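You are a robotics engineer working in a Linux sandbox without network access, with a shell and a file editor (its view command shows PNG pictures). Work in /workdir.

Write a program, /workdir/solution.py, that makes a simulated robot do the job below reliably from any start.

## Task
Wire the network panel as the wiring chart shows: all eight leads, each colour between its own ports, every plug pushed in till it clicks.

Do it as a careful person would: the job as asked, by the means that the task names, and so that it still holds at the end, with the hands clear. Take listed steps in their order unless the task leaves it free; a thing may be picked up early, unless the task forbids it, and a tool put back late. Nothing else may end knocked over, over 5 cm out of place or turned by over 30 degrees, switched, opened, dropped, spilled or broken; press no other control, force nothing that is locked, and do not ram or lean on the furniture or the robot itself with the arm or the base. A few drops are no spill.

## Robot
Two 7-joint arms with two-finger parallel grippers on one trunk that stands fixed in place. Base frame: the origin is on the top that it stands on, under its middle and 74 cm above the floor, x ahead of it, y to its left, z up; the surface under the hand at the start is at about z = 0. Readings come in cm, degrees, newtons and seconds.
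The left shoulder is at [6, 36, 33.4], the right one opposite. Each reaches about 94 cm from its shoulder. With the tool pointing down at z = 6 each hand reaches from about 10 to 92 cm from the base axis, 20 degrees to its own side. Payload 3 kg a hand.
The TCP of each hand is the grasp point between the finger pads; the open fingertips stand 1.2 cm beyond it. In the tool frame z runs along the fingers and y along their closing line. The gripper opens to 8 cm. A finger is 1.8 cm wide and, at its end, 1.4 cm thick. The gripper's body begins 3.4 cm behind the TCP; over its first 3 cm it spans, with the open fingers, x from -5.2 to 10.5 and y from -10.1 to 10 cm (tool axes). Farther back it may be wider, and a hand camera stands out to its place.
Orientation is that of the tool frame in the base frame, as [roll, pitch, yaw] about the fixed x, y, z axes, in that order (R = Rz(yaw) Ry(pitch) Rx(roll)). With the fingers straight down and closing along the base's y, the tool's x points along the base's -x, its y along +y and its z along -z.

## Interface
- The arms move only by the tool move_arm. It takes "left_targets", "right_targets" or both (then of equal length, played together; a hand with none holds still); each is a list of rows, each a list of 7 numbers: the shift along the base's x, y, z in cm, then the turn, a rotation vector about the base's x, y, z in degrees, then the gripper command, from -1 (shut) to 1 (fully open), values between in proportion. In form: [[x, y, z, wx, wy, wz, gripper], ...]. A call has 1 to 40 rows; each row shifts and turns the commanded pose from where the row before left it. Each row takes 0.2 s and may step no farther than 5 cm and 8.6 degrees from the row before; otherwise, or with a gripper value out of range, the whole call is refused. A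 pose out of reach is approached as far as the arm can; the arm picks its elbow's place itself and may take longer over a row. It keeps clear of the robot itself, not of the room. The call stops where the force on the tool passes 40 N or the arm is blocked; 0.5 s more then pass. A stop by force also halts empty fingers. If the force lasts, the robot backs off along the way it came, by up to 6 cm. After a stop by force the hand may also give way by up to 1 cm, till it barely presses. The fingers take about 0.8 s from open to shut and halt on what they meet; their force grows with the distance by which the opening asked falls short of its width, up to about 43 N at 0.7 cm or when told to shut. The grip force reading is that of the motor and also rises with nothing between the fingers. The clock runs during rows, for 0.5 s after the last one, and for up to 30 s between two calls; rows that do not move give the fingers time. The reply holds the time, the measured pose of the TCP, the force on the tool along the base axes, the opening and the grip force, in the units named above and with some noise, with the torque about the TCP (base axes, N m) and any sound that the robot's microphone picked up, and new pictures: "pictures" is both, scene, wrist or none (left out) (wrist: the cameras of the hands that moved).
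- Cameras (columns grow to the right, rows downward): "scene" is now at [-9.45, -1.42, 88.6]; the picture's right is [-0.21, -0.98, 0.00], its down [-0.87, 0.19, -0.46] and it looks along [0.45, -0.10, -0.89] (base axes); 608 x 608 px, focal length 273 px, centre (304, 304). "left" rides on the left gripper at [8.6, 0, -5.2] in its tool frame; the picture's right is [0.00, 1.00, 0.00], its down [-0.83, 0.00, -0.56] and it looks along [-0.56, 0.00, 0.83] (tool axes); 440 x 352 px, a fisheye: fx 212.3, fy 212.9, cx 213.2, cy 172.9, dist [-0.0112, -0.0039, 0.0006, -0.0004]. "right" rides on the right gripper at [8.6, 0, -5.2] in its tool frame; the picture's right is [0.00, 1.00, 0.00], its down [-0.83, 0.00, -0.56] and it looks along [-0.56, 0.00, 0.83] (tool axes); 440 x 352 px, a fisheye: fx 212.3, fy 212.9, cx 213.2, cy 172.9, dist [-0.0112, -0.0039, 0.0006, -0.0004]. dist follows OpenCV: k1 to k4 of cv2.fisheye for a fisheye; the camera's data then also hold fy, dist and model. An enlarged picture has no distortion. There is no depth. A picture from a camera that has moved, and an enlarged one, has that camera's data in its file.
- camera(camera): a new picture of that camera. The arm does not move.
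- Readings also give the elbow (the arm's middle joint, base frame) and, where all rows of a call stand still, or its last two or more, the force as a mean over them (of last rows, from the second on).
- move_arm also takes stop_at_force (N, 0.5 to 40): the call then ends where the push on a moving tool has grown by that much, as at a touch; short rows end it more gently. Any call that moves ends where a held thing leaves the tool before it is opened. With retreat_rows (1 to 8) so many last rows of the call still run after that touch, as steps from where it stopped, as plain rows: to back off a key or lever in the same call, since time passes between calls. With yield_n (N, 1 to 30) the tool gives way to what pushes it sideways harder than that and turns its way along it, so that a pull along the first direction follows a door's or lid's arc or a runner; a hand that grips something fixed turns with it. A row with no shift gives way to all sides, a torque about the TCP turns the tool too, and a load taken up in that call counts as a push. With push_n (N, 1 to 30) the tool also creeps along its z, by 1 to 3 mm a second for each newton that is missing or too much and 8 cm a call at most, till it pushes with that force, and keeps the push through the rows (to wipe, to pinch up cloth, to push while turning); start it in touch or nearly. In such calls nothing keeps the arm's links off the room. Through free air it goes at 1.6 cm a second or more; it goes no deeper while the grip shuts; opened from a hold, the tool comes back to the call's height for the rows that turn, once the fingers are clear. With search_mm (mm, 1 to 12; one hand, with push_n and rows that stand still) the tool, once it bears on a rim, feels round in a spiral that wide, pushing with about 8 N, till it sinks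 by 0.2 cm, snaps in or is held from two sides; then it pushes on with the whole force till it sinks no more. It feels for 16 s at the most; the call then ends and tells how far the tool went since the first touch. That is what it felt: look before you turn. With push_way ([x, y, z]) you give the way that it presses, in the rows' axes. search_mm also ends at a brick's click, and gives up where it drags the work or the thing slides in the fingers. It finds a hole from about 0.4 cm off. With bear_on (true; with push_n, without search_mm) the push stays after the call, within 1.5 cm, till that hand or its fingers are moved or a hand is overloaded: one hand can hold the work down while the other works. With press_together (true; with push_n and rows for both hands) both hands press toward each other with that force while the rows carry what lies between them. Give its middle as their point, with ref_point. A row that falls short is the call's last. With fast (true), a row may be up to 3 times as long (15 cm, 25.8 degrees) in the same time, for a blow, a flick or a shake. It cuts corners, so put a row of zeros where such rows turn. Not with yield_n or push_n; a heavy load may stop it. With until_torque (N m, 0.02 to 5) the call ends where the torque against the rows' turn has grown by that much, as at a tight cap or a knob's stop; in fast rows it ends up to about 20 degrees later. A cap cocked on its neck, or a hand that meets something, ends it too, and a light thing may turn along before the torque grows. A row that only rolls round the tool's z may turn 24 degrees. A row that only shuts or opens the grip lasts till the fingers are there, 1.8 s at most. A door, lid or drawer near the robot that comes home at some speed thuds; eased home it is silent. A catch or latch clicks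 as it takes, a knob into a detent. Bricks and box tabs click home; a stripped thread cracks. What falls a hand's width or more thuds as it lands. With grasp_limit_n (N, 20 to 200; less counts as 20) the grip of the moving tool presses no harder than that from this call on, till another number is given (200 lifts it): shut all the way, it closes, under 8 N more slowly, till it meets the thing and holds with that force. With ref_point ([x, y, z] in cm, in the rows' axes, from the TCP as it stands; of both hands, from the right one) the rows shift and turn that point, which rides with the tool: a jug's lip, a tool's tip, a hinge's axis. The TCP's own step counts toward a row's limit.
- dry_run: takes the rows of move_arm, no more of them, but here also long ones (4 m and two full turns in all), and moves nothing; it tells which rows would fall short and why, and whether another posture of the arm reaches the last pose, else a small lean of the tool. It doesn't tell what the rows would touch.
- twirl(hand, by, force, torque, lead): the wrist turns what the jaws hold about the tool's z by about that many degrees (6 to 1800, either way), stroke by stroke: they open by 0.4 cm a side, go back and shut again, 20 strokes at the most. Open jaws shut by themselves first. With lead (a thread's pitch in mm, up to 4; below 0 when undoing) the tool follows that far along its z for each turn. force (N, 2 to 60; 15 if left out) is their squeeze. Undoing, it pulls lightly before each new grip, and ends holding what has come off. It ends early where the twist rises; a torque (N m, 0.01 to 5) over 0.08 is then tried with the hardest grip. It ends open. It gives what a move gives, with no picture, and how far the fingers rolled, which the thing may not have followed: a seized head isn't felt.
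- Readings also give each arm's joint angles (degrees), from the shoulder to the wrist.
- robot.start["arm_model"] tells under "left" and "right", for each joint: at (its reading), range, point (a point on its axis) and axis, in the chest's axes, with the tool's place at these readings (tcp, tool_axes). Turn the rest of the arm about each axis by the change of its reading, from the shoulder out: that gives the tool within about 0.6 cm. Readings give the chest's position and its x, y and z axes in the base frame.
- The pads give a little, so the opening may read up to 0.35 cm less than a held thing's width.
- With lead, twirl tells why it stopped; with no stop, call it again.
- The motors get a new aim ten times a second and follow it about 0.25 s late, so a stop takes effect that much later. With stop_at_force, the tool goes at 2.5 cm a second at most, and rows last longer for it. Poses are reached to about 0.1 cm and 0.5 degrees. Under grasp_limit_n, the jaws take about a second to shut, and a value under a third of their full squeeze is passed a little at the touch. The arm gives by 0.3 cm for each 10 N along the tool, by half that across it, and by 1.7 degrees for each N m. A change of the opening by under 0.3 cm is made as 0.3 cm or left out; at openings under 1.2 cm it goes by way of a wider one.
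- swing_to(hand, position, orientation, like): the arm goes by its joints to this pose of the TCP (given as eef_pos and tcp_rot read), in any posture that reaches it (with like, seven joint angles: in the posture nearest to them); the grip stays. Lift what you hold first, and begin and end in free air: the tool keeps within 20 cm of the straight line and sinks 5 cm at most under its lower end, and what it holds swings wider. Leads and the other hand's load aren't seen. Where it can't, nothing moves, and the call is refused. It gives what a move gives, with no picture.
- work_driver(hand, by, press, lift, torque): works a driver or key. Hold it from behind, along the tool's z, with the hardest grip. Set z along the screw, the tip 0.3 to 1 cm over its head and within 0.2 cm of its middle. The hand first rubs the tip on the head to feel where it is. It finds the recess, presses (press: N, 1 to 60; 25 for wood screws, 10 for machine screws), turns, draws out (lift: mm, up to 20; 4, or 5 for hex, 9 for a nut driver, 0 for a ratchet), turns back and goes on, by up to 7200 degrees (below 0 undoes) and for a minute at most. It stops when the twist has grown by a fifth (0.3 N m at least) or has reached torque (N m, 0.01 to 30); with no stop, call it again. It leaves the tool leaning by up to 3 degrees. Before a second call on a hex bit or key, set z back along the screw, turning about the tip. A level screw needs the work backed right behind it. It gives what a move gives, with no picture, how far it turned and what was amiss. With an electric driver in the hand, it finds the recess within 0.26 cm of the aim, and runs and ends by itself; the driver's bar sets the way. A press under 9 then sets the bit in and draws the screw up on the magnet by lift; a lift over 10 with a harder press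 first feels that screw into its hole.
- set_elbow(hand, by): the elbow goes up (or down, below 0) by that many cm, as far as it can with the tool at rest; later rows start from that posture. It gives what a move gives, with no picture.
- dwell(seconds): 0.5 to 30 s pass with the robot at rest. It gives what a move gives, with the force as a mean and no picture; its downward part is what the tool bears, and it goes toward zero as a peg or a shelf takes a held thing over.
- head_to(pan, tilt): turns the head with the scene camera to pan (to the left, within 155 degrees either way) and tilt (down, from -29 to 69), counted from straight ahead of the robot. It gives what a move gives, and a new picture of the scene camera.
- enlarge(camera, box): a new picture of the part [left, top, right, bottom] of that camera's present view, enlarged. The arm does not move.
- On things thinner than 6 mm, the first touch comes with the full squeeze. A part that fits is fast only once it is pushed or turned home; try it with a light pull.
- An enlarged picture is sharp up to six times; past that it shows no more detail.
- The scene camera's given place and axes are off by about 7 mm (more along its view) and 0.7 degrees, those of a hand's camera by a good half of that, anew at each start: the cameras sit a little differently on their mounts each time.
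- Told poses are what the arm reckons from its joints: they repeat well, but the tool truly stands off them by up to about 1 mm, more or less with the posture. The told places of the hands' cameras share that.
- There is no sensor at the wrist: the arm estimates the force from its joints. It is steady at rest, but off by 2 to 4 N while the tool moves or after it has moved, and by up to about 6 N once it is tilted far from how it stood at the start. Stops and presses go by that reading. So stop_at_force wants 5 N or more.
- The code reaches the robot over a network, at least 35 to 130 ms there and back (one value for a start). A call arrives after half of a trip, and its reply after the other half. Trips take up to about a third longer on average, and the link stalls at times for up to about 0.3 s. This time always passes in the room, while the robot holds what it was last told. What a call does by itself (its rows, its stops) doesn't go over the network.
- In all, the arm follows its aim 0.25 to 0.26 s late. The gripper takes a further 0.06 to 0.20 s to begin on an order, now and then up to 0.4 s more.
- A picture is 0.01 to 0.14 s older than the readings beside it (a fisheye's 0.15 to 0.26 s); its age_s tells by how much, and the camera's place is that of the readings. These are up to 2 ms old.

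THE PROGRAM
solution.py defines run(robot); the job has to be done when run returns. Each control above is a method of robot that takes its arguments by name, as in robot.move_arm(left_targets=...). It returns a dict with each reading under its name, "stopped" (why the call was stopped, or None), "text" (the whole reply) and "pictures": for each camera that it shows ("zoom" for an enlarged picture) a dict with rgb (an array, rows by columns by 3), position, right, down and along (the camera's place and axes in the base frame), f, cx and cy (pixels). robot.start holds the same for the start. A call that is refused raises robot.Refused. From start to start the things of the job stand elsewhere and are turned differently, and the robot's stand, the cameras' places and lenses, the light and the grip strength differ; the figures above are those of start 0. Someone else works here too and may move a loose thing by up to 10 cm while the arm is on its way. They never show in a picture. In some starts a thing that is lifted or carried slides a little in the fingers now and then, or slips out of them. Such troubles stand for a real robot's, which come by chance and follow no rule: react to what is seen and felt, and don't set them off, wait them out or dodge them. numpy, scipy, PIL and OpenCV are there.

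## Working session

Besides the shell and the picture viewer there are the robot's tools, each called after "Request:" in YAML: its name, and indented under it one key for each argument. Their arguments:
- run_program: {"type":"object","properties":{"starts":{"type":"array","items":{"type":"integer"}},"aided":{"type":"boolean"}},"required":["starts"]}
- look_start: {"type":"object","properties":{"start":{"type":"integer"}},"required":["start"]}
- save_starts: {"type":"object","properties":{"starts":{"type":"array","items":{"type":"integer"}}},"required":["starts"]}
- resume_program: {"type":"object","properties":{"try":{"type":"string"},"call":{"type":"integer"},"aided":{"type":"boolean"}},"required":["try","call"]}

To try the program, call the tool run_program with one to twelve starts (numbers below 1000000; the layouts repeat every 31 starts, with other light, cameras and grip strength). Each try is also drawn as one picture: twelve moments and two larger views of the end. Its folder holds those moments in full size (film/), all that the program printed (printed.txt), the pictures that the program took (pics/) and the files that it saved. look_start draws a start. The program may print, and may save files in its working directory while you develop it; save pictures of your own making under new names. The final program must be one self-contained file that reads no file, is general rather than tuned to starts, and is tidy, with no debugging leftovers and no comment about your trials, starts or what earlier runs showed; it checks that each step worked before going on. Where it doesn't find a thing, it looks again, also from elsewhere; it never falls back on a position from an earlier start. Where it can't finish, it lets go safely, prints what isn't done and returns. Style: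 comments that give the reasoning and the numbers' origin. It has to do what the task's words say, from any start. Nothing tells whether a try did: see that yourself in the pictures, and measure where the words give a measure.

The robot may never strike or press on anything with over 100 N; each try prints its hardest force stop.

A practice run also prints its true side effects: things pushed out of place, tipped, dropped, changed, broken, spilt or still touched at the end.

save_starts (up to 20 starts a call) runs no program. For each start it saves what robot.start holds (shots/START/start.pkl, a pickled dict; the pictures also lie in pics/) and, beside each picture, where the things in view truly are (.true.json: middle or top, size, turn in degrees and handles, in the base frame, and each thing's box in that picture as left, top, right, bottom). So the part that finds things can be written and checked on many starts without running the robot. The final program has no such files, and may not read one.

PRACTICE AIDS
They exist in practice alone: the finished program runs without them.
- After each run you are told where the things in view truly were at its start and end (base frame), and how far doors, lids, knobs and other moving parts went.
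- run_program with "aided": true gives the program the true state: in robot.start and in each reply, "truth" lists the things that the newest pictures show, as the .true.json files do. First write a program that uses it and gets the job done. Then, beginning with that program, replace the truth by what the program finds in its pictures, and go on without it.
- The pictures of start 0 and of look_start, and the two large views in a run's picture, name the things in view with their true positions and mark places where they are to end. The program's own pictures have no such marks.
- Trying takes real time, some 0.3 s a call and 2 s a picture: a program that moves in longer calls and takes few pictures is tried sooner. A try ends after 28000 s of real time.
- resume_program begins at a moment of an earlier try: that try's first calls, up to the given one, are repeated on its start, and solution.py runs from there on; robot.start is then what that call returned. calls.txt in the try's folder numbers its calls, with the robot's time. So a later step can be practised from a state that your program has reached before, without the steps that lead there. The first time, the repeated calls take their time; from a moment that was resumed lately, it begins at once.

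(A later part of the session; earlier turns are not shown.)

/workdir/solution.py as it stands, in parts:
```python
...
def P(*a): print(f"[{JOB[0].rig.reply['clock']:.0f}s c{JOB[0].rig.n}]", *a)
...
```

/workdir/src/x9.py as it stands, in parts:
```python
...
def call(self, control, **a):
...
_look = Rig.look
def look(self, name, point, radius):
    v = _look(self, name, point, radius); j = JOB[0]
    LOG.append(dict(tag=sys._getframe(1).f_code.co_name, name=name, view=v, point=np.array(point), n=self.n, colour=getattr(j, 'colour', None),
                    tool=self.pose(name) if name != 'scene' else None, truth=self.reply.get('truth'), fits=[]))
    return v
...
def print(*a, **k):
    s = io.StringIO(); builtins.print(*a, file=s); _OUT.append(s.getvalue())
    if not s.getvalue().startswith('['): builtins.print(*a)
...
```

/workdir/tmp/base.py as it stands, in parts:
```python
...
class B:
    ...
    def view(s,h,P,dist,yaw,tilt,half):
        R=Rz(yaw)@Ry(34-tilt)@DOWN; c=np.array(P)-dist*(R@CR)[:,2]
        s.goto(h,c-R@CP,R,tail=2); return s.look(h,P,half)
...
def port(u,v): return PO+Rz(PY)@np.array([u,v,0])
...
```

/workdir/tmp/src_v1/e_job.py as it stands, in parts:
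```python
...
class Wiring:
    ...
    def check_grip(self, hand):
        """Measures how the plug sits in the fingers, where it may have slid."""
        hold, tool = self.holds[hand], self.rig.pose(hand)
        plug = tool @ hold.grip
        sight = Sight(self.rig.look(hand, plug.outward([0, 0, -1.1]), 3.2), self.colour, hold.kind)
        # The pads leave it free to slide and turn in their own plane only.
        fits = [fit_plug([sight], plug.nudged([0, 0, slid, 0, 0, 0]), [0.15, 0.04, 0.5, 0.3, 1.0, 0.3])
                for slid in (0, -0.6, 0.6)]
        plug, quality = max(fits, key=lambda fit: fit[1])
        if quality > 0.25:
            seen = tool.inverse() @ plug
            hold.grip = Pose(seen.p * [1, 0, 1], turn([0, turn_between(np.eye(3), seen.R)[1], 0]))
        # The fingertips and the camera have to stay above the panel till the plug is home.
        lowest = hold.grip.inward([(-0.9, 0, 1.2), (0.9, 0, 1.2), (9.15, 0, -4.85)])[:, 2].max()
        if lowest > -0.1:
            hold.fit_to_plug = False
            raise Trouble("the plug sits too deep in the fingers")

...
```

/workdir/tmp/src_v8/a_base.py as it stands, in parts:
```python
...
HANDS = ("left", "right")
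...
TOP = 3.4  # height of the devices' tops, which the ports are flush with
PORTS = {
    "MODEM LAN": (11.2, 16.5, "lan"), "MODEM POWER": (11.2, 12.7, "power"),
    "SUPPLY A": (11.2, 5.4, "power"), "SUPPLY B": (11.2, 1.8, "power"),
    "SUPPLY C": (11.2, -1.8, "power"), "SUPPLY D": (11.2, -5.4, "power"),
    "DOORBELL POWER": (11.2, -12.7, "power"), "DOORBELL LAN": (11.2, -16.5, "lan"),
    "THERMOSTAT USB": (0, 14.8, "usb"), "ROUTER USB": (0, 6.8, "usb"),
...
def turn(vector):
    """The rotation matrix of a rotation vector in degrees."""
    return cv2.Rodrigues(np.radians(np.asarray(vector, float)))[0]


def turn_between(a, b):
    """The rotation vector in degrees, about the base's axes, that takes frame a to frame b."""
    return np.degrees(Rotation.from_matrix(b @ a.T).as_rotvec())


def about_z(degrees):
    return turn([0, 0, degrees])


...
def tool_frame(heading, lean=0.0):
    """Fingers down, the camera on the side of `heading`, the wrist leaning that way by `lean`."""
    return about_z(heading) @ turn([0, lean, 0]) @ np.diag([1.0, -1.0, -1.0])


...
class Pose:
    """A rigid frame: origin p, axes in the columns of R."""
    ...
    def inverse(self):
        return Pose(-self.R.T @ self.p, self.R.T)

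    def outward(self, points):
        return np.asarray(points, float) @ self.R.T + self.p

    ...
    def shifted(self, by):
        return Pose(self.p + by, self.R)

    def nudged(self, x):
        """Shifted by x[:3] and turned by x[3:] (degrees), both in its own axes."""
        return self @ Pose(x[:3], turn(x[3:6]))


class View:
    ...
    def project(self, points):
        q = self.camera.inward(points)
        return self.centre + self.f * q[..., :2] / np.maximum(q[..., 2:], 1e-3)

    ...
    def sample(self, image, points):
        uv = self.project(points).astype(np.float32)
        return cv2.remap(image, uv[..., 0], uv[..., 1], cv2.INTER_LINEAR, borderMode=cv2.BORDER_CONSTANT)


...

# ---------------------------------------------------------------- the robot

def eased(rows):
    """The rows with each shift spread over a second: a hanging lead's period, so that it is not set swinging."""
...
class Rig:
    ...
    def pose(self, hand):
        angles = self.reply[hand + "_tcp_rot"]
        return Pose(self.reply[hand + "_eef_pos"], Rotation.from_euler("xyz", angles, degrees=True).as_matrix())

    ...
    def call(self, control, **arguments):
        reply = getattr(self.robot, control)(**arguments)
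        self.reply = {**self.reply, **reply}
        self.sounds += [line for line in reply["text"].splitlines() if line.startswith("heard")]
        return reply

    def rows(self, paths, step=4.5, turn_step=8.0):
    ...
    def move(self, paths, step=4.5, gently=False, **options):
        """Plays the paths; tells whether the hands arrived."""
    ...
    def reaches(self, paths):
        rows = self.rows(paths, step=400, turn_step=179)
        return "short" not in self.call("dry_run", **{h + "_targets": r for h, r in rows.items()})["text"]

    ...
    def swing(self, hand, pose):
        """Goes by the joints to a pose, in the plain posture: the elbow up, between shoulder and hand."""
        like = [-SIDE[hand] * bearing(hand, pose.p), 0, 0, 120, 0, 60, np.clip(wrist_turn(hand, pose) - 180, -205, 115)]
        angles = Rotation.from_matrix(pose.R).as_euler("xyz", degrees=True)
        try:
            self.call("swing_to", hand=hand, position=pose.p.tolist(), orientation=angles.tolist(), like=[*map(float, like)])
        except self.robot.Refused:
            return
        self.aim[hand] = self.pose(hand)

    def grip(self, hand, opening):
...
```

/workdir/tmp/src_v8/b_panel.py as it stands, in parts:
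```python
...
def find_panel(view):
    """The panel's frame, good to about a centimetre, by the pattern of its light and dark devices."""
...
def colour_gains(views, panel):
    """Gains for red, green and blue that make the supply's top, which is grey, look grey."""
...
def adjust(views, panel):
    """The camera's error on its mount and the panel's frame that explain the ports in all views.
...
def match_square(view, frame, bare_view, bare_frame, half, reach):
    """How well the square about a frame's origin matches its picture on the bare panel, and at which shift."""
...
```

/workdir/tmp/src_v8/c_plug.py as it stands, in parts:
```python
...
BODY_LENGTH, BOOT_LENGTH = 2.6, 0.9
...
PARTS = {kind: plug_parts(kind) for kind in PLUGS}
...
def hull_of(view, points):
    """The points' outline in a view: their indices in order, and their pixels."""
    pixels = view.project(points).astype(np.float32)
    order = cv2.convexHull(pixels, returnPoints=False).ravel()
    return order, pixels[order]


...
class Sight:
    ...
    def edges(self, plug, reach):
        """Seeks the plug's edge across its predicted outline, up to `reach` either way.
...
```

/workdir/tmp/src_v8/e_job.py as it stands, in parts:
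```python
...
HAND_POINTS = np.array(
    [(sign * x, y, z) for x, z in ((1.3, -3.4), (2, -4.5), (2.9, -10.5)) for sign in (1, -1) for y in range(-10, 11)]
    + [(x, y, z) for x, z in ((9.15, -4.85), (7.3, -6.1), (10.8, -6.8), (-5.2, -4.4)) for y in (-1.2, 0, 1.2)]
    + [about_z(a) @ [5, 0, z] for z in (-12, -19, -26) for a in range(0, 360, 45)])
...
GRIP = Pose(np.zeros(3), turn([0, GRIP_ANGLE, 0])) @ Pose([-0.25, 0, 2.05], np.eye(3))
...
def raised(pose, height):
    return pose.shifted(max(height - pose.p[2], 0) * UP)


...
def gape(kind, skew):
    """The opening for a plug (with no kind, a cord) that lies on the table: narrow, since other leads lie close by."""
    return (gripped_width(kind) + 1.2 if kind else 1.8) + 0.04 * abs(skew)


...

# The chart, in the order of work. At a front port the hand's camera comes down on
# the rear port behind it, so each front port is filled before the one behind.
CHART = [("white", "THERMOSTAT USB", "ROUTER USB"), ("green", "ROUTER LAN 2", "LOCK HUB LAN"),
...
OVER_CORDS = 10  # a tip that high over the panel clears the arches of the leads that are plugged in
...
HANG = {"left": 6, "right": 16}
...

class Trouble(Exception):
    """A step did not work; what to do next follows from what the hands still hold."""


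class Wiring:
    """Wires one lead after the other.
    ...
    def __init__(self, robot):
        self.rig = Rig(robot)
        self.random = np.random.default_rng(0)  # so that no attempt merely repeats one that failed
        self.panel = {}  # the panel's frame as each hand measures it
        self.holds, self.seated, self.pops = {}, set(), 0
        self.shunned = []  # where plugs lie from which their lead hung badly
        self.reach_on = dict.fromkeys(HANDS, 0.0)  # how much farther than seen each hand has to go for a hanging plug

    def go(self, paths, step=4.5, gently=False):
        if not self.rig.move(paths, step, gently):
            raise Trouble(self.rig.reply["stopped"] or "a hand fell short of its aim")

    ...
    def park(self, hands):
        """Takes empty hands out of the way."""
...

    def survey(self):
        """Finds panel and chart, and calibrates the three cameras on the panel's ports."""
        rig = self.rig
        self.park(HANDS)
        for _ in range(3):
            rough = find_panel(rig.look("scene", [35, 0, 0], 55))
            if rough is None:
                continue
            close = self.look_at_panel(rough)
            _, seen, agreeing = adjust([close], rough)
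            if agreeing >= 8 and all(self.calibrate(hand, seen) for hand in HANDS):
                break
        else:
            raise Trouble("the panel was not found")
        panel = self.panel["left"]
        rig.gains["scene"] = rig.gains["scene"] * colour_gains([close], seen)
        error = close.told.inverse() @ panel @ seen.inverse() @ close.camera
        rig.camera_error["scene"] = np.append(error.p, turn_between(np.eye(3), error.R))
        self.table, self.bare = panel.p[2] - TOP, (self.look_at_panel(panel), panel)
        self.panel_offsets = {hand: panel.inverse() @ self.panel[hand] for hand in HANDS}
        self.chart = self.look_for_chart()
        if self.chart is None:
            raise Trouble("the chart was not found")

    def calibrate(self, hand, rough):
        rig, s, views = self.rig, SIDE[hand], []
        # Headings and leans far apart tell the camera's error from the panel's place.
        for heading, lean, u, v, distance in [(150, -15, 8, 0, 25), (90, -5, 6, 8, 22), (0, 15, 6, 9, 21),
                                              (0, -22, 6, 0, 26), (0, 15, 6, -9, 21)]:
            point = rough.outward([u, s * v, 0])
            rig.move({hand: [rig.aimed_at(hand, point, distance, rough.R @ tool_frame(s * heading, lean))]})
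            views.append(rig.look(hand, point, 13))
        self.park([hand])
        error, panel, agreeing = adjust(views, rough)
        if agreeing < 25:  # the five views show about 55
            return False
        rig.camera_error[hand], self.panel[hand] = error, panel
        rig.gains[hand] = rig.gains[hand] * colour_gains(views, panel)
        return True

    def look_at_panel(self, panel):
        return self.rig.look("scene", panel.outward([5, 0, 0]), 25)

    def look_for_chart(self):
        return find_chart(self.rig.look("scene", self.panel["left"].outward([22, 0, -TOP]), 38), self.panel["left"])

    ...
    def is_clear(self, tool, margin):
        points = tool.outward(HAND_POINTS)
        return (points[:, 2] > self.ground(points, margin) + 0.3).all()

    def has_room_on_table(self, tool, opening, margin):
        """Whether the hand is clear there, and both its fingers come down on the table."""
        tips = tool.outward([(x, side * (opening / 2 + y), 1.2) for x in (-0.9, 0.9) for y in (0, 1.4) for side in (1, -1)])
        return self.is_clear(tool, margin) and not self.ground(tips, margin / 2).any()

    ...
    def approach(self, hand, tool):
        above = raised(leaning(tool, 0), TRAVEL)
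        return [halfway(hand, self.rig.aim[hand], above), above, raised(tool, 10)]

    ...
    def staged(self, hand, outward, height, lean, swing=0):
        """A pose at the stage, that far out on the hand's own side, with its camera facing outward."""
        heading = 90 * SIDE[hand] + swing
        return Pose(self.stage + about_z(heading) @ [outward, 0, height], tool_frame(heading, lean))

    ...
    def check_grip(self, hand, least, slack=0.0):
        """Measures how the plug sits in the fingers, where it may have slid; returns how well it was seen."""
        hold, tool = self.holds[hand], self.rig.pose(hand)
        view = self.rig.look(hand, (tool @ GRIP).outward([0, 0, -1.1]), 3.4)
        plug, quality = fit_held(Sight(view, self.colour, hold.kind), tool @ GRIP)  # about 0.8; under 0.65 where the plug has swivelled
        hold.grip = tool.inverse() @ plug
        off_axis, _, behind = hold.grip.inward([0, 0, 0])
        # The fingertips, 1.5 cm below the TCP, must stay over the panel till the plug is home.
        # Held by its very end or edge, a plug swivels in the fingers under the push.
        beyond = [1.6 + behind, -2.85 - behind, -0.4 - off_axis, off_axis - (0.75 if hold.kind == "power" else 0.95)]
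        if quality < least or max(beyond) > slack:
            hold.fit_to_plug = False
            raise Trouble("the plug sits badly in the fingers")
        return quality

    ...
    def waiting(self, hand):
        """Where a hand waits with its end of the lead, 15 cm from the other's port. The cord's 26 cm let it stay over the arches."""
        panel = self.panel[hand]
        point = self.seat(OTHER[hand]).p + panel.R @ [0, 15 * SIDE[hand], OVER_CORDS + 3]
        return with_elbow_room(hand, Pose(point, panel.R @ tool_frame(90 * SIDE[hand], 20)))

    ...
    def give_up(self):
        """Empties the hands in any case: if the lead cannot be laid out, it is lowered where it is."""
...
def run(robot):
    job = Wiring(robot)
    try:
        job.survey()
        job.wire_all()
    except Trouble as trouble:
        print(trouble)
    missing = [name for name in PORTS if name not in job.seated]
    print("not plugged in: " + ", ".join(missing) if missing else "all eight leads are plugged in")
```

```bash
cd /workdir && python - <<'E'
import re
a=open('src/a_base.py').read()
e=open('src/e_job.py').read()
def rep(s,old,new):
    assert s.count(old)==1,(s.count(old),old)
    return s.replace(old,new)

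trouble='''class Trouble(Exception):
    """A step did not work; what to do next follows from what the hands still hold."""


'''
e=rep(e,trouble,'')
a=rep(a,'# ---------------------------------------------------------------- the robot\n\n','# ---------------------------------------------------------------- the robot\n\n'+trouble)
a=rep(a,'''        reply = getattr(self.robot, control)(**arguments)
''','''        try:
            reply = getattr(self.robot, control)(**arguments)
        except self.robot.Refused as refusal:
            raise Trouble(f"{control} was refused: {refusal}") from refusal
''')
a=rep(a,'''        except self.robot.Refused:
            return
        self.aim[hand] = self.pose(hand)
''','''        except Trouble:  # nothing has moved; the caller goes by where the hand is
            return
        self.aim[hand] = self.pose(hand)
''')
a=rep(a,'''    def look(self, name, point, radius):
''','''    def turn_head(self, pan, tilt):
        self.lens["scene"] = self.call("head_to", pan=pan, tilt=tilt)["pictures"]["scene"]

    def look(self, name, point, radius):
''')
old=e[e.index('    def survey(self):'):e.index('    def calibrate(self, hand, rough):')]
new='''    def survey(self):
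        """Finds panel and chart; where either is not seen, the head turns and looks again."""
        self.park(HANDS)
        for pan in (None, 0, -25, 15):
            if pan is not None:
                self.rig.turn_head(pan, 60)
            self.chart = self.look_for_chart() if self.measure_panel() else None
            if self.chart:
                return
        raise Trouble("the panel and its chart were not found")

    def measure_panel(self):
        """Finds the panel and calibrates the three cameras on its ports; tells whether that worked."""
        rig = self.rig
        rough = find_panel(rig.look("scene", [35, 0, 0], 55))
        if rough is None:
            return False
        close = self.look_at_panel(rough)
        _, seen, agreeing = adjust([close], rough)
        if agreeing < len(PORTS) / 2 or not all(self.calibrate(hand, seen) for hand in HANDS):
            return False
        panel = self.panel["left"]
        rig.gains["scene"] = rig.gains["scene"] * colour_gains([close], seen)
        error = close.told.inverse() @ panel @ seen.inverse() @ close.camera
        rig.camera_error["scene"] = np.append(error.p, turn_between(np.eye(3), error.R))
        self.table, self.bare = panel.p[2] - TOP, (self.look_at_panel(panel), panel)
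        self.panel_offsets = {hand: panel.inverse() @ self.panel[hand] for hand in HANDS}
        return True

'''
e=rep(e,old,new)
old=e[e.index('        self.panel = {}  # the panel'):e.index('    def go(self, paths')]
new='''        self.panel, self.panel_offsets = {}, {}  # the panel's frame as each hand measures it, and from the left one's
        self.bare = None  # a view of the panel before any plug is in, and its frame then
        self.table = self.chart = None  # the table's height and the chart's frame
        self.holds, self.seated, self.pops = {}, set(), 0  # what each hand holds, the ports filled, the pops accounted for
        self.shunned = []  # where plugs lie from which their lead hung badly
        self.reach_on = dict.fromkeys(HANDS, 0.0)  # how much farther than seen each hand has to go for a hanging plug
        # Of the lead at hand: its colour, the point on the table over which it changes hands, each hand's
        # port and its way to meet that, and the grips that have failed, on the table and in the air.
        self.colour = self.stage = None
        self.ports, self.seats, self.failed, self.missed = {}, {}, [], []

'''
e=rep(e,old,new)
e=rep(e,'''        print(trouble)
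    missing''','''        print(trouble)
        job.give_up()
    missing''')
e=rep(e,'''# The chart, in the order of work. At a front port the hand's camera comes down on
# the rear port behind it, so each front port is filled before the one behind.''','''# The wiring, copied from the chart and put in the order of work. At a front port the hand's camera
# comes down on the rear port behind it, so each front port is filled before the one behind.''')
open('src/a_base.py','w').write(a); open('src/e_job.py','w').write(e)
E
sed -n 80,142p src/x9.py
```

```text
Wiring.see_hanging = see_hanging
def bt(s, r, h, plug, cord, twist):
    if r != twist: P(' twist', twist, '>', r, f"cost {plan_grips(h, s.seats[h][0], plug, cord, s.rig.aim[OTHER[h]], s.missed)[0][0]:.1f}")
wrapm('best_swing', bt)
def cg(s, r, h, plug, cord):
    rise, path, hold = r; t = path[-1]; c = plan_grips(h, s.seats[h][0], plug, cord, s.rig.aim[OTHER[h]], s.missed)[0][0]
    P(' plan', f"c{c:.1f} hd{heading_of(camera_side(t)):.0f} roll{np.degrees(np.arcsin(t.R[:,1] @ plug.R[:,2])):.0f} gap{gap_between(t, s.rig.aim[OTHER[h]].shifted(rise * UP)):.0f}", f"rise{rise:.0f}" * int(rise > .5), '' if hold.fit_to_plug else f"UNFIT {hold.kind} {hold.level}")
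wrapm('choose_grip', cg)
def J(s): return ' '.join(str(np.round(s.rig.reply[h + '_joint angles'][:3]).astype(int)) for h in HANDS)
wrapm('first_to_plug', lambda s, r: P('joints stage', r, J(s)))
_plug_in = Wiring.plug_in
def plug_in(self, h): P('joints port', h, J(self)); _plug_in(self, h)
Wiring.plug_in = plug_in
_aim = Wiring.aim_at_port
def aim_at_port(self, h):
    p = self.panel[h]; _aim(self, h); P('  port', p.inward(self.panel[h].p)[:2].round(2) if LOG[-1]['name'] != 'scene' else 'unseen')
Wiring.aim_at_port = aim_at_port
def insp(s, r):
    p = s.bare[1]; q = s.panel['left']; P(' panel', p.inward(q.p)[:2].round(2), round(turn_between(p.R, q.R)[2], 1), 'chart', p.inward(s.chart.p)[:2].round(1))
wrapm('inspect', insp)
_held = fit_held
def fit_held(sight, guess):
    r = _held(sight, guess); LOG[-1]['fits'].append((sight.kind, guess, *r, 0, 0))
    P('  grip', LOG[-1]['name'], (LOG[-1]['tool'].inverse() @ r[0]).inward([0,0,0]).round(2), round(r[1], 2)); return r
wrapm('lay_out', lambda s, r, h: P(' laid out'))
wrapm('unplug', lambda s, r, h: P(' unplugged'))
_grip = Rig.grip
def grip(self, hand, opening):
    me = sys._getframe(1).f_code.co_name == 'take_hanging' and opening == 0
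    if me and EXTRA: self.look(hand, (self.pose(hand) @ GRIP).outward([0,0,-1.1]), 5)
    w = _grip(self, hand, opening)
    if me: P('  shut', w)
    return w
Rig.grip = grip
_recover = Wiring.recover
def recover(self, t):
    self.rig.look('scene', [35, 5, 5], 45); _recover(self, t); P(' holds', {h: (x.kind, x.fit_to_plug) for h, x in self.holds.items()})
Wiring.recover = recover
def save():
    j = JOB[0]; st = {k: v for k, v in j.__dict__.items() if k in ('panel', 'chart', 'stage', 'table')}
    st.update(camera_error=j.rig.camera_error, gains=j.rig.gains)
    pickle.dump(flat(dict(log=LOG, state=st)), open('log.pkl', 'wb'))
_init = Wiring.__init__
def init(self, robot): JOB.append(self); _init(self, robot); self.rig.n = 0
Wiring.__init__ = init
EXTRA = True
MOST_SECONDS = 1500
_run = run
def run(robot):
    t = time.time()
    try: _run(robot)
    except Exception: traceback.print_exc(file=sys.stdout)
    finally:
        j = JOB[0]; P('wall', round(time.time() - t), j.rig.spent)
        save()
import builtins, io
_OUT = []
def print(*a, **k):
    s = io.StringIO(); builtins.print(*a, file=s); _OUT.append(s.getvalue())
    if not s.getvalue().startswith('['): builtins.print(*a)
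_save = save
def save():
    open('dev.txt', 'w').write(''.join(_OUT)); _save()
```

```bash
cd /workdir && cat > src/x7.py <<'E'


_fp = find_panel; _N = [0]
def find_panel(view):
    _N[0] += 1
    return None if _N[0] <= 2 else _fp(view)
CHART = CHART[:1]
EXTRA = False
E
./mk src/x7.py
```

```text
(no output)
```

Request:
run_program:
  starts: [250]
  aided: true

```text
start 250: the program ran to its end; ended at 184 s after 118 calls; force stops 0; side effects: none; picture: runs/055_start250/film.png
truly, at the start (base frame, cm): yellow network lead middle [38.0, 16.5, 0.2]; yellow network plug middle [25.6, 17.4, 0.7], turned -94.0 degrees; yellow network plug middle [50.3, 15.6, 0.7], turned -94.0 degrees; white usb lead middle [37.1, 21.2, 0.2]; white usb plug middle [24.8, 21.9, 0.5], turned -93.0 degrees; white usb plug middle [49.2, 20.5, 0.5], turned -93.0 degrees; black power lead middle [44.4, 24.4, 0.2]; black power plug middle [32.3, 25.9, 0.6], turned -97.0 degrees; black power plug middle [56.5, 22.8, 0.6], turned -97.0 degrees; black power lead middle [33.1, 31.7, 0.2]; black power plug middle [20.8, 31.9, 0.6], turned -91.0 degrees; black power plug middle [45.2, 31.4, 0.6], turned -91.0 degrees; blue network lead middle [31.6, -31.0, 0.3]; blue network plug middle [19.6, -28.1, 0.7], turned -103.0 degrees; blue network plug middle [43.7, -33.8, 0.7], turned -103.0 degrees; green network lead middle [32.3, -36.4, 0.2]
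truly, at the end (base frame, cm): yellow network lead middle [38.0, 16.5, 0.2]; yellow network plug middle [25.6, 17.4, 0.7], turned -94.0 degrees; yellow network plug middle [50.3, 15.6, 0.7], turned -94.0 degrees; white usb lead middle [30.8, 3.3, 10.7]; white usb plug middle [32.7, -1.5, 4.7], turned 89.0 degrees; white usb plug middle [32.8, 6.4, 4.7], turned -89.0 degrees; black power lead middle [44.4, 24.4, 0.2]; black power plug middle [32.3, 25.9, 0.6], turned -97.0 degrees; black power plug middle [56.5, 22.8, 0.6], turned -97.0 degrees; black power lead middle [33.1, 31.7, 0.2]; black power plug middle [20.8, 31.9, 0.6], turned -91.0 degrees; black power plug middle [45.2, 31.4, 0.6], turned -91.0 degrees; blue network lead middle [31.6, -31.0, 0.3]; blue network plug middle [19.6, -28.1, 0.7], turned -103.0 degrees; blue network plug middle [43.7, -33.8, 0.7], turned -103.0 degrees; green network lead middle [32.3, -36.4, 0.2]
white lead: stopped in row 22 (left hand): the held thing left the tool; the commanded pose is now the measured one
not plugged in: MODEM LAN, MODEM POWER, SUPPLY A, SUPPLY B, SUPPLY C, SUPPLY D, DOORBELL POWER, DOORBELL LAN, ROUTER WAN, ROUTER POWER, ROUTER LAN 1, ROUTER LAN 2, LOCK HUB POWER, LOCK HUB LAN
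```

```bash
cd /workdir && cat runs/055_start250/dev.txt | cut -c1-260 | head -60; grep -n "head_to" runs/055_start250/calls.txt | head
```

```text
[44s c31] chart [23.   1.5 -3.4] -0.8 -0.8
[44s c31] == THERMOSTAT USB left usb 0
[44s c31] == ROUTER USB right usb 0
[56s c39]  gripped left usb lean 0 skew 0 [49.5 20.4  1.6] moved [ 0.1 -0. ] 1.48 [(0.96, 0.03)]
[76s c49]  hang right [-0.2 -1.2 16.2] ax[-2.  1.] hd-95 [(6, 0.78, 0.84, 0.08)] [0.32, 0.28, 0.78, 0.78, 0.78, 0.33]
[76s c50]  plan c0.6 hd-95 roll-16 gap13  
[82s c53]   shut 1.52
[85s c55]   grip right [ 0.33 -0.08 -2.31] 0.74
[100s c66]  hang left [-0.6  0.2  6.3] ax[-3. -8.] hd-99 [(6, 0.79, 0.87, 0.05)] [0.25, 0.21, 0.79, 0.78, 0.78, 0.42]
[100s c67]  plan c0.7 hd79 roll16 gap10  
[107s c70]   shut 1.52
[110s c72]   grip left [ 0.09  0.07 -2.22] 0.75
[112s c73] elbow left [ 52 -36 -56 153 -13  49 -80] [ 25 -24 -29 153  12  49 -99] [-0.02 -0.02 -0.02] clock: 111.6
[112s c74] elbow right [ 25  22  30 109   3  36 -40] [ 25  22  30 109   3  36 -40] [ 0.03 -0.03 -0.02] clock: 112.5
[112s c75] joints stage left [ 25 -24 -29] [25 22 30]
[117s c76] STOP stopped in row 22 (left hand): the held thing left the tool; the commanded pose is now the measured one
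[117s c76]   text: 
[117s c76] short next_step left [32.8  6.3 10.5] [-0.  0. -0.] [0. 0. 0.] [  54   14  -14  138   28   59 -162] [ 14 -10  28 159  51  34 -89]
[117s c76] short next_step right [33.3 -8.6 16.4] [-0. -0. -0.] [ 0.  0. -0.] [  54   14  -14  138   28   59 -162] [ 14 -10  28 159  51  34 -89]
white lead: stopped in row 22 (left hand): the held thing left the tool; the commanded pose is now the measured one
[119s c80]  holds {'right': ('usb', True), 'left': (None, False)}
[138s c91]  hang left [-0.4  0.3  5.9] ax[-1. -9.] hd-98 [(6, 0.78, 0.89, 0.04)] [0.25, 0.22, 0.78, 0.77, 0.78, 0.4]
[138s c92]  plan c0.7 hd85 roll-20 gap11  
[145s c95]   shut 1.56
[148s c97]   grip left [ 0.11  0.07 -1.93] 0.82
[150s c98] elbow left [ 51 -34 -56 152 -10  49 -83] [  21  -22  -26  152   14   50 -102] [ 0.03 -0.01 -0.  ] clock: 149.7
[151s c99] elbow right [ 26  23  30 107   1  36 -39] [ 26  23  30 107   1  36 -39] [0.01 0.02 0.01] clock: 150.6
[151s c100] joints stage left [ 21 -22 -26] [26 23 30]
[156s c101] joints port left [50 14 -9] [ 14 -10  28]
[156s c102]   grip left [ 0.01 -0.11 -1.93] 0.82
[156s c103]   port [-0.07 -0.01]
[160s c105]    press 20  off [0.19 0.  ] depth 0.85 [-0.2 -0.3 -0.2] SNAP
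[172s c109] joints port right [  5 -21 -25] [17 19 27]
[172s c110]   grip right [ 0.33 -0.12 -2.23] 0.76
[172s c111]   port [ 0.05 -0.07]
[176s c113]    press 20  off [ 0.11 -0.05] depth 0.93 [-0.2 -0.5 -0.4] SNAP
[183s c118]  panel [ 0.01 -0.01] 0.0 chart [23.   1.5]
not plugged in: MODEM LAN, MODEM POWER, SUPPLY A, SUPPLY B, SUPPLY C, SUPPLY D, DOORBELL POWER, DOORBELL LAN, ROUTER WAN, ROUTER POWER, ROUTER LAN 1, ROUTER LAN 2, LOCK HUB POWER, LOCK HUB LAN
[183s c118] wall 391 {'move_arm': 280, 'enlarge': 60, 'head_to': 4, 'dry_run': 4, 'dwell': 16, 'set_elbow': 15}
3:3 5.0 s head_to
5:5 6.5 s head_to
```

```bash
cd /workdir && ./mk final && rm -rf tmp/src_v9 && cp -r src tmp/src_v9 && python -m pyflakes solution.py; wc solution.py; awk 'length>135' solution.py | wc -l; grep -nE "open\(|pickle|truth|import |print\(" solution.py; grep -niE "trial|start [0-9]|earlier run|debug|todo|hack" solution.py
```

```text
 1623 11759 89966 solution.py
4
12:import itertools
14:import cv2
15:import numpy as np
16:from scipy.optimize import least_squares
17:from scipy.spatial.transform import Rotation
1058:                print(f"the plug has come out of {name}")
1533:        print(f"{self.colour} lead: {trouble}")
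1620:        print(trouble)
1623:    print("not plugged in: " + ", ".join(missing) if missing else "all eight leads are plugged in")
python3.13: No module named pyflakes
```

```bash
cd /workdir && python - <<'E'
import ast,re,builtins,symtable
s=open('solution.py').read(); t=ast.parse(s)
defs=[n.name for n in ast.walk(t) if isinstance(n,(ast.FunctionDef,ast.ClassDef))]
for n in t.body:
    if isinstance(n,ast.Assign):
        for x in ast.walk(n.targets[0]):
            if isinstance(x,ast.Name): defs.append(x.id)
used=[n.id for n in ast.walk(t) if isinstance(n,ast.Name) and isinstance(n.ctx,ast.Load)]+[n.attr for n in ast.walk(t) if isinstance(n,ast.Attribute)]
print('unused defs',[d for d in defs if d not in used and not d.startswith('__')])
st=symtable.symtable(s,'s','exec'); top={x.get_name() for x in st.get_symbols() if x.is_assigned() or x.is_imported() or x.is_namespace()}
def walk(tb):
    for x in tb.get_symbols():
        if x.is_global() and x.get_name() not in top and not hasattr(builtins,x.get_name()): print('undefined',tb.get_name(),x.get_name())
    for c in tb.get_children(): walk(c)
walk(st)
for f in ast.walk(t):
    if isinstance(f,ast.FunctionDef):
        st_={n.id for n in ast.walk(f) if isinstance(n,ast.Name) and isinstance(n.ctx,ast.Store)}|{a.arg for a in f.args.args}
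        ld={n.id for n in ast.walk(f) if isinstance(n,ast.Name) and isinstance(n.ctx,ast.Load)}
        if st_-ld-{'_','self'}: print('unused local',f.name,st_-ld-{'_','self'})
for i,l in enumerate(s.splitlines(),1):
    if len(l)>130: print(i,len(l),l.strip()[:70])
E
```

```text
unused defs ['run']
436 133 scores, (left, right) = zip(*(match_square(view, panel @ half, bare_vi
442 131 """How much a port looks as it did on the bare panel: 1.0 if empty, or
559 138 across = np.linalg.norm(sum(self.view.sample(slope, points) * normals[
672 135 """Tells how well a view shows a cord along given steps: by its colour
688 135 both = [(cv2.remap(self.edges, np.float32(pixels + side * across), Non
1117 142 and self.has_room_on_table(tool, gape(kind, skew), 1.0) and self.rig.r
1202 132 paths = [[raised(now, 5), raised(pose, 13).shifted(2 * back), raised(p
1377 136 plug, quality = fit_held(Sight(view, self.colour, hold.kind), tool @ G
1404 138 return next((way for way in ways if self.is_clear(frame @ Pose(np.zero
1420 133 """Where a hand waits with its end of the lead, 15 cm from the other's
```

```bash
cd /workdir && awk 'length>124 {print FILENAME":"FNR": "length": "$0}' src/[a-e]_*.py
```

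```text
src/a_base.py:256: 125:             self.call("swing_to", hand=hand, position=pose.p.tolist(), orientation=angles.tolist(), like=[*map(float, like)])
src/b_panel.py:137: 133:         scores, (left, right) = zip(*(match_square(view, panel @ half, bare_view, bare_panel @ half, 9.5, reach) for half in halves))
src/b_panel.py:138: 127:         panel = panel @ middle.nudged([*(left + right) / 2, 0, 0, 0, np.degrees((right[0] - left[0]) / 20)]) @ middle.inverse()
src/b_panel.py:143: 131:     """How much a port looks as it did on the bare panel: 1.0 if empty, or 0.65 with a cord across; mostly under 0.25 if filled."""
src/c_plug.py:115: 126:         """From 0 to 1, how far an edge runs across these normals at each row of points; a faint one counts almost in full."""
src/c_plug.py:116: 138:         across = np.linalg.norm(sum(self.view.sample(slope, points) * normals[:, k, None] for k, slope in enumerate(self.slopes)), axis=2)
src/c_plug.py:122: 128:         Returns the outline's points and normals, the pixels found, their weights, the pixels per cm and which are the tip's."""
src/c_plug.py:158: 130:         return [guess.nudged(x).shifted(sight.view.camera.R[:, :2] @ shift) for sight, shift in zip(sights, x[7:].reshape(-1, 2))]
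src/c_plug.py:201: 129:     plugs = [Pose(middle, about_z(a) @ turn([tilt, 0, 0]) @ about_z(-a) @ tool_frame(0)).nudged([0, 0, BODY_LENGTH / 2, 0, 0, 0])
src/c_plug.py:211: 125:             outlines = [(hull_of(view, plug.outward(part))[1] - view.project(middle)) * scale for part in PARTS["power"][:2]]
src/c_plug.py:229: 135:     """Tells how well a view shows a cord along given steps: by its colour and, as on a background of that colour, by its two edges."""
src/c_plug.py:245: 135:         both = [(cv2.remap(self.edges, np.float32(pixels + side * across), None, cv2.INTER_LINEAR) * along).sum(2) for side in (1, -1)]
src/e_job.py:95: 126:     """Ways to grip a hanging plug, best first: how awkward each is (up to about 1: not at all), the hand's path and its hold.
src/e_job.py:275: 125:         """The height of the table, panel, plugged-in plugs, chart or wall under these points, or within `margin` of them."""
src/e_job.py:330: 142:                     and self.has_room_on_table(tool, gape(kind, skew), 1.0) and self.rig.reaches({hand: self.approach(hand, tool) + [tool]})):
src/e_job.py:415: 132:             paths = [[raised(now, 5), raised(pose, 13).shifted(2 * back), raised(pose, 30).shifted(6 * back), top.shifted(8 * back)]
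src/e_job.py:427: 125:         """Lays the held lead down beside the panel, drawn out to its length: a slack cord would stay standing in an arch."""
src/e_job.py:487: 128:         """A pose from which to look at the hanging plug, clear of the other hand. Closer than 24 cm the hand meets the cord."""
src/e_job.py:576: 130:             least = max(HANG[hand] - 3 - path[-1].outward(HAND_POINTS)[:, 2].min(), 0)  # the hand reaches far below a tilted plug
src/e_job.py:590: 136:         plug, quality = fit_held(Sight(view, self.colour, hold.kind), tool @ GRIP)  # about 0.8; under 0.65 where the plug has swivelled
src/e_job.py:604: 125:         rig.move({hand: [raised(rig.pose(hand), 24), self.staged(hand, 7, 26, 20), self.staged(hand, 4, HANG[hand] + 4, 40)],
src/e_job.py:617: 138:         return next((way for way in ways if self.is_clear(frame @ Pose(np.zeros(3), tool_frame(way[1])) @ GRIP.inverse(), 1.0)), ways[-1])
src/e_job.py:633: 133:         """Where a hand waits with its end of the lead, 15 cm from the other's port. The cord's 26 cm let it stay over the arches."""
src/e_job.py:703: 125:         escort = {other: [raised(rig.pose(other), TOP + OVER_CORDS + 3), self.waiting(other)]} if other in self.holds else {}
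```

```bash
cd /workdir && python - <<'E'
def edit(f, pairs):
    s=open(f).read()
    for old,new in pairs:
        assert s.count(old)==1,(f,s.count(old),old)
        s=s.replace(old,new)
    open(f,'w').write(s)
edit('src/a_base.py',[
('''            self.call("swing_to", hand=hand, position=pose.p.tolist(), orientation=angles.tolist(), like=[*map(float, like)])
''','''            self.call("swing_to", hand=hand, position=pose.p.tolist(), orientation=angles.tolist(),
                      like=[*map(float, like)])
''')])
edit('src/b_panel.py',[
('''        scores, (left, right) = zip(*(match_square(view, panel @ half, bare_view, bare_panel @ half, 9.5, reach) for half in halves))
        panel = panel @ middle.nudged([*(left + right) / 2, 0, 0, 0, np.degrees((right[0] - left[0]) / 20)]) @ middle.inverse()
''','''        matches = [match_square(view, panel @ half, bare_view, bare_panel @ half, 9.5, reach) for half in halves]
        scores, (left, right) = zip(*matches)
        yaw = np.degrees((right[0] - left[0]) / 20)
        panel = panel @ middle.nudged([*(left + right) / 2, 0, 0, 0, yaw]) @ middle.inverse()
'''),
('''    """How much a port looks as it did on the bare panel: 1.0 if empty, or 0.65 with a cord across; mostly under 0.25 if filled."""
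''','''    """How much a port looks as on the bare panel: 1.0 if empty, 0.65 with a cord across, mostly under 0.25 if filled."""
''')])
edit('src/c_plug.py',[
('''        """From 0 to 1, how far an edge runs across these normals at each row of points; a faint one counts almost in full."""
        across = np.linalg.norm(sum(self.view.sample(slope, points) * normals[:, k, None] for k, slope in enumerate(self.slopes)), axis=2)
''','''        """From 0 to 1, how far each row of points lies on edges with these normals; a faint one counts almost in full."""
        x, y = (self.view.sample(slope, points) for slope in self.slopes)
        across = np.linalg.norm(x * normals[:, :1] + y * normals[:, 1:], axis=2)
'''),
('''        Returns the outline's points and normals, the pixels found, their weights, the pixels per cm and which are the tip's."""
''','''        Returns the outline's points and normals, the pixels found, their weights,
        the pixels per cm and which points are the tip's."""
'''),
('''        return [guess.nudged(x).shifted(sight.view.camera.R[:, :2] @ shift) for sight, shift in zip(sights, x[7:].reshape(-1, 2))]
''','''        return [guess.nudged(x).shifted(sight.view.camera.R[:, :2] @ shift)
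                for sight, shift in zip(sights, x[7:].reshape(-1, 2))]
'''),
('''    plugs = [Pose(middle, about_z(a) @ turn([tilt, 0, 0]) @ about_z(-a) @ tool_frame(0)).nudged([0, 0, BODY_LENGTH / 2, 0, 0, 0])
             for tilt, a in tilts]
''','''    front = Pose([0, 0, BODY_LENGTH / 2], np.eye(3))
    plugs = [Pose(middle, about_z(a) @ turn([tilt, 0, 0]) @ about_z(-a) @ tool_frame(0)) @ front for tilt, a in tilts]
'''),
('''            outlines = [(hull_of(view, plug.outward(part))[1] - view.project(middle)) * scale for part in PARTS["power"][:2]]
''','''            outlines = [(hull_of(view, plug.outward(part))[1] - view.project(middle)) * scale
                        for part in PARTS["power"][:2]]
'''),
('''    """Tells how well a view shows a cord along given steps: by its colour and, as on a background of that colour, by its two edges."""
''','''    """Tells how well a view shows a cord along given steps.

    It goes by the cord's colour and, since the background may have the same, by its two edges."""
'''),
('''        both = [(cv2.remap(self.edges, np.float32(pixels + side * across), None, cv2.INTER_LINEAR) * along).sum(2) for side in (1, -1)]
''','''        both = [(cv2.remap(self.edges, np.float32(pixels + side * across), None, cv2.INTER_LINEAR) * along).sum(2)
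                for side in (1, -1)]
''')])
edit('src/e_job.py',[
('''    """Ways to grip a hanging plug, best first: how awkward each is (up to about 1: not at all), the hand's path and its hold.
''','''    """Ways to grip a hanging plug, best first: how awkward each is (up to 1: not at all), the hand's path and its hold.
'''),
('''        """The height of the table, panel, plugged-in plugs, chart or wall under these points, or within `margin` of them."""
''','''        """The height of table, panel, plugged-in plugs, chart or wall under these points, or within `margin` of them."""
'''),
('''                    and self.has_room_on_table(tool, gape(kind, skew), 1.0) and self.rig.reaches({hand: self.approach(hand, tool) + [tool]})):
''','''                    and self.has_room_on_table(tool, gape(kind, skew), 1.0)
                    and self.rig.reaches({hand: self.approach(hand, tool) + [tool]})):
'''),
('''            paths = [[raised(now, 5), raised(pose, 13).shifted(2 * back), raised(pose, 30).shifted(6 * back), top.shifted(8 * back)]
''','''            paths = [[raised(now, 5), raised(pose, 13).shifted(2 * back), raised(pose, 30).shifted(6 * back),
                      top.shifted(8 * back)]
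'''),
('''        """Lays the held lead down beside the panel, drawn out to its length: a slack cord would stay standing in an arch."""
''','''        """Lays the held lead down beside the panel, drawn out to its length: a slack cord would stand in an arch."""
'''),
('''        """A pose from which to look at the hanging plug, clear of the other hand. Closer than 24 cm the hand meets the cord."""
''','''        """A pose from which to look at the hanging plug, clear of the other hand. Closer than 24 cm it meets the cord."""
'''),
('''            least = max(HANG[hand] - 3 - path[-1].outward(HAND_POINTS)[:, 2].min(), 0)  # the hand reaches far below a tilted plug
''','''            lowest = path[-1].outward(HAND_POINTS)[:, 2].min()  # the hand reaches far below a tilted plug
            least = max(HANG[hand] - 3 - lowest, 0)
'''),
('''        """Measures how the plug sits in the fingers, where it may have slid; returns how well it was seen."""
''','''        """Measures how the plug sits in the fingers, where it may have slid.

        Returns how well it was seen: about 0.8, but under 0.65 where the plug has swivelled."""
'''),
('''tool @ GRIP)  # about 0.8; under 0.65 where the plug has swivelled
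''','''tool @ GRIP)
'''),
('''        rig.move({hand: [raised(rig.pose(hand), 24), self.staged(hand, 7, 26, 20), self.staged(hand, 4, HANG[hand] + 4, 40)],
''','''        low = self.staged(hand, 4, HANG[hand] + 4, 40)
        rig.move({hand: [raised(rig.pose(hand), 24), self.staged(hand, 7, 26, 20), low],
'''),
('''        return next((way for way in ways if self.is_clear(frame @ Pose(np.zeros(3), tool_frame(way[1])) @ GRIP.inverse(), 1.0)), ways[-1])
''','''        tools = [frame @ Pose(np.zeros(3), tool_frame(heading)) @ GRIP.inverse() for _, heading in ways]
        return next((way for way, tool in zip(ways, tools) if self.is_clear(tool, 1.0)), ways[-1])
'''),
('''        """Where a hand waits with its end of the lead, 15 cm from the other's port. The cord's 26 cm let it stay over the arches."""
''','''        """Where a hand waits with its end, 15 cm from the other's port: the cord's 26 cm let it stay over the arches."""
'''),
('''        escort = {other: [raised(rig.pose(other), TOP + OVER_CORDS + 3), self.waiting(other)]} if other in self.holds else {}
        self.go({hand: path, **escort})
''','''        escort = [raised(rig.pose(other), TOP + OVER_CORDS + 3), self.waiting(other)]
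        self.go({hand: path, other: escort} if other in self.holds else {hand: path})
''')])
E
./mk final; awk 'length>123' solution.py | wc -l; diff <(cat tmp/src_v9/[a-e]_*.py) solution.py | grep -c '^[<>]'
python - <<'E'
# the reworded functions must give the same numbers as before
import sys,glob,pickle,numpy as np
def load(src):
    g={}; exec(src,g); return g
old=load(''.join(open(f).read() for f in sorted(glob.glob('/workdir/tmp/src_v9/[a-e]_*.py')))); new=load(open('/workdir/solution.py').read())
d=pickle.load(open('/workdir/runs/055_start250/log.pkl','rb'))
def mk(g,o):
    if isinstance(o,dict) and '_' in o:
        x=object.__new__(g[o['_']]); x.__dict__.update({k:mk(g,v) for k,v in o.items() if k!='_'}); return x
    if isinstance(o,dict): return {k:mk(g,v) for k,v in o.items()}
    if isinstance(o,list): return [mk(g,v) for v in o]
    return o
for g in (old,new):
    L=mk(g,d['log']); st=mk(g,d['state'])
    h=[e for e in L if e['tag']=='see_hanging'][:3]
    S=[g['Sight'](e['view'],'white','usb') for e in h]
    loc=g['locate_plugs'](S,h[0]['point']-[0,0,2]); f=g['fit_plug'](S,loc[0].nudged([0,0,0,0,0,90]))
    c=g['trace_cord'](S,f[0]); P=[e for e in L if e['tag']=='look_at_panel']
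    r=g['refind_panel'](P[-1]['view'],st['panel']['left'].nudged([.5,.3,0,0,0,1]),P[1]['view'],st['panel']['left'])
    print(loc[0].p.round(3),f[0].p.round(4),np.round(f[1:],5),c[-1].round(3),r.p.round(4))
E
```

```text
2
71
[45.    25.304 16.154] [44.8277 25.3895 16.1309] [0.78031 0.83604 0.08061] [46.647 25.538 27.593] [32.5195 -8.4278  3.3543]
[45.    25.304 16.154] [44.8277 25.3895 16.1309] [0.78031 0.83604 0.08061] [46.647 25.538 27.593] [32.5195 -8.4278  3.3543]
```

```bash
cd /workdir && rm -rf tmp/src_v9 && cp -r src tmp/src_v9 && cp solution.py tmp/final_v9.py && md5sum solution.py && df -h . | tail -1
```

```text
ac08e7ae0fbaa05ab3ab0fee0bab20b4  solution.py
/dev/vda        252G   19G   63G  24% /
```

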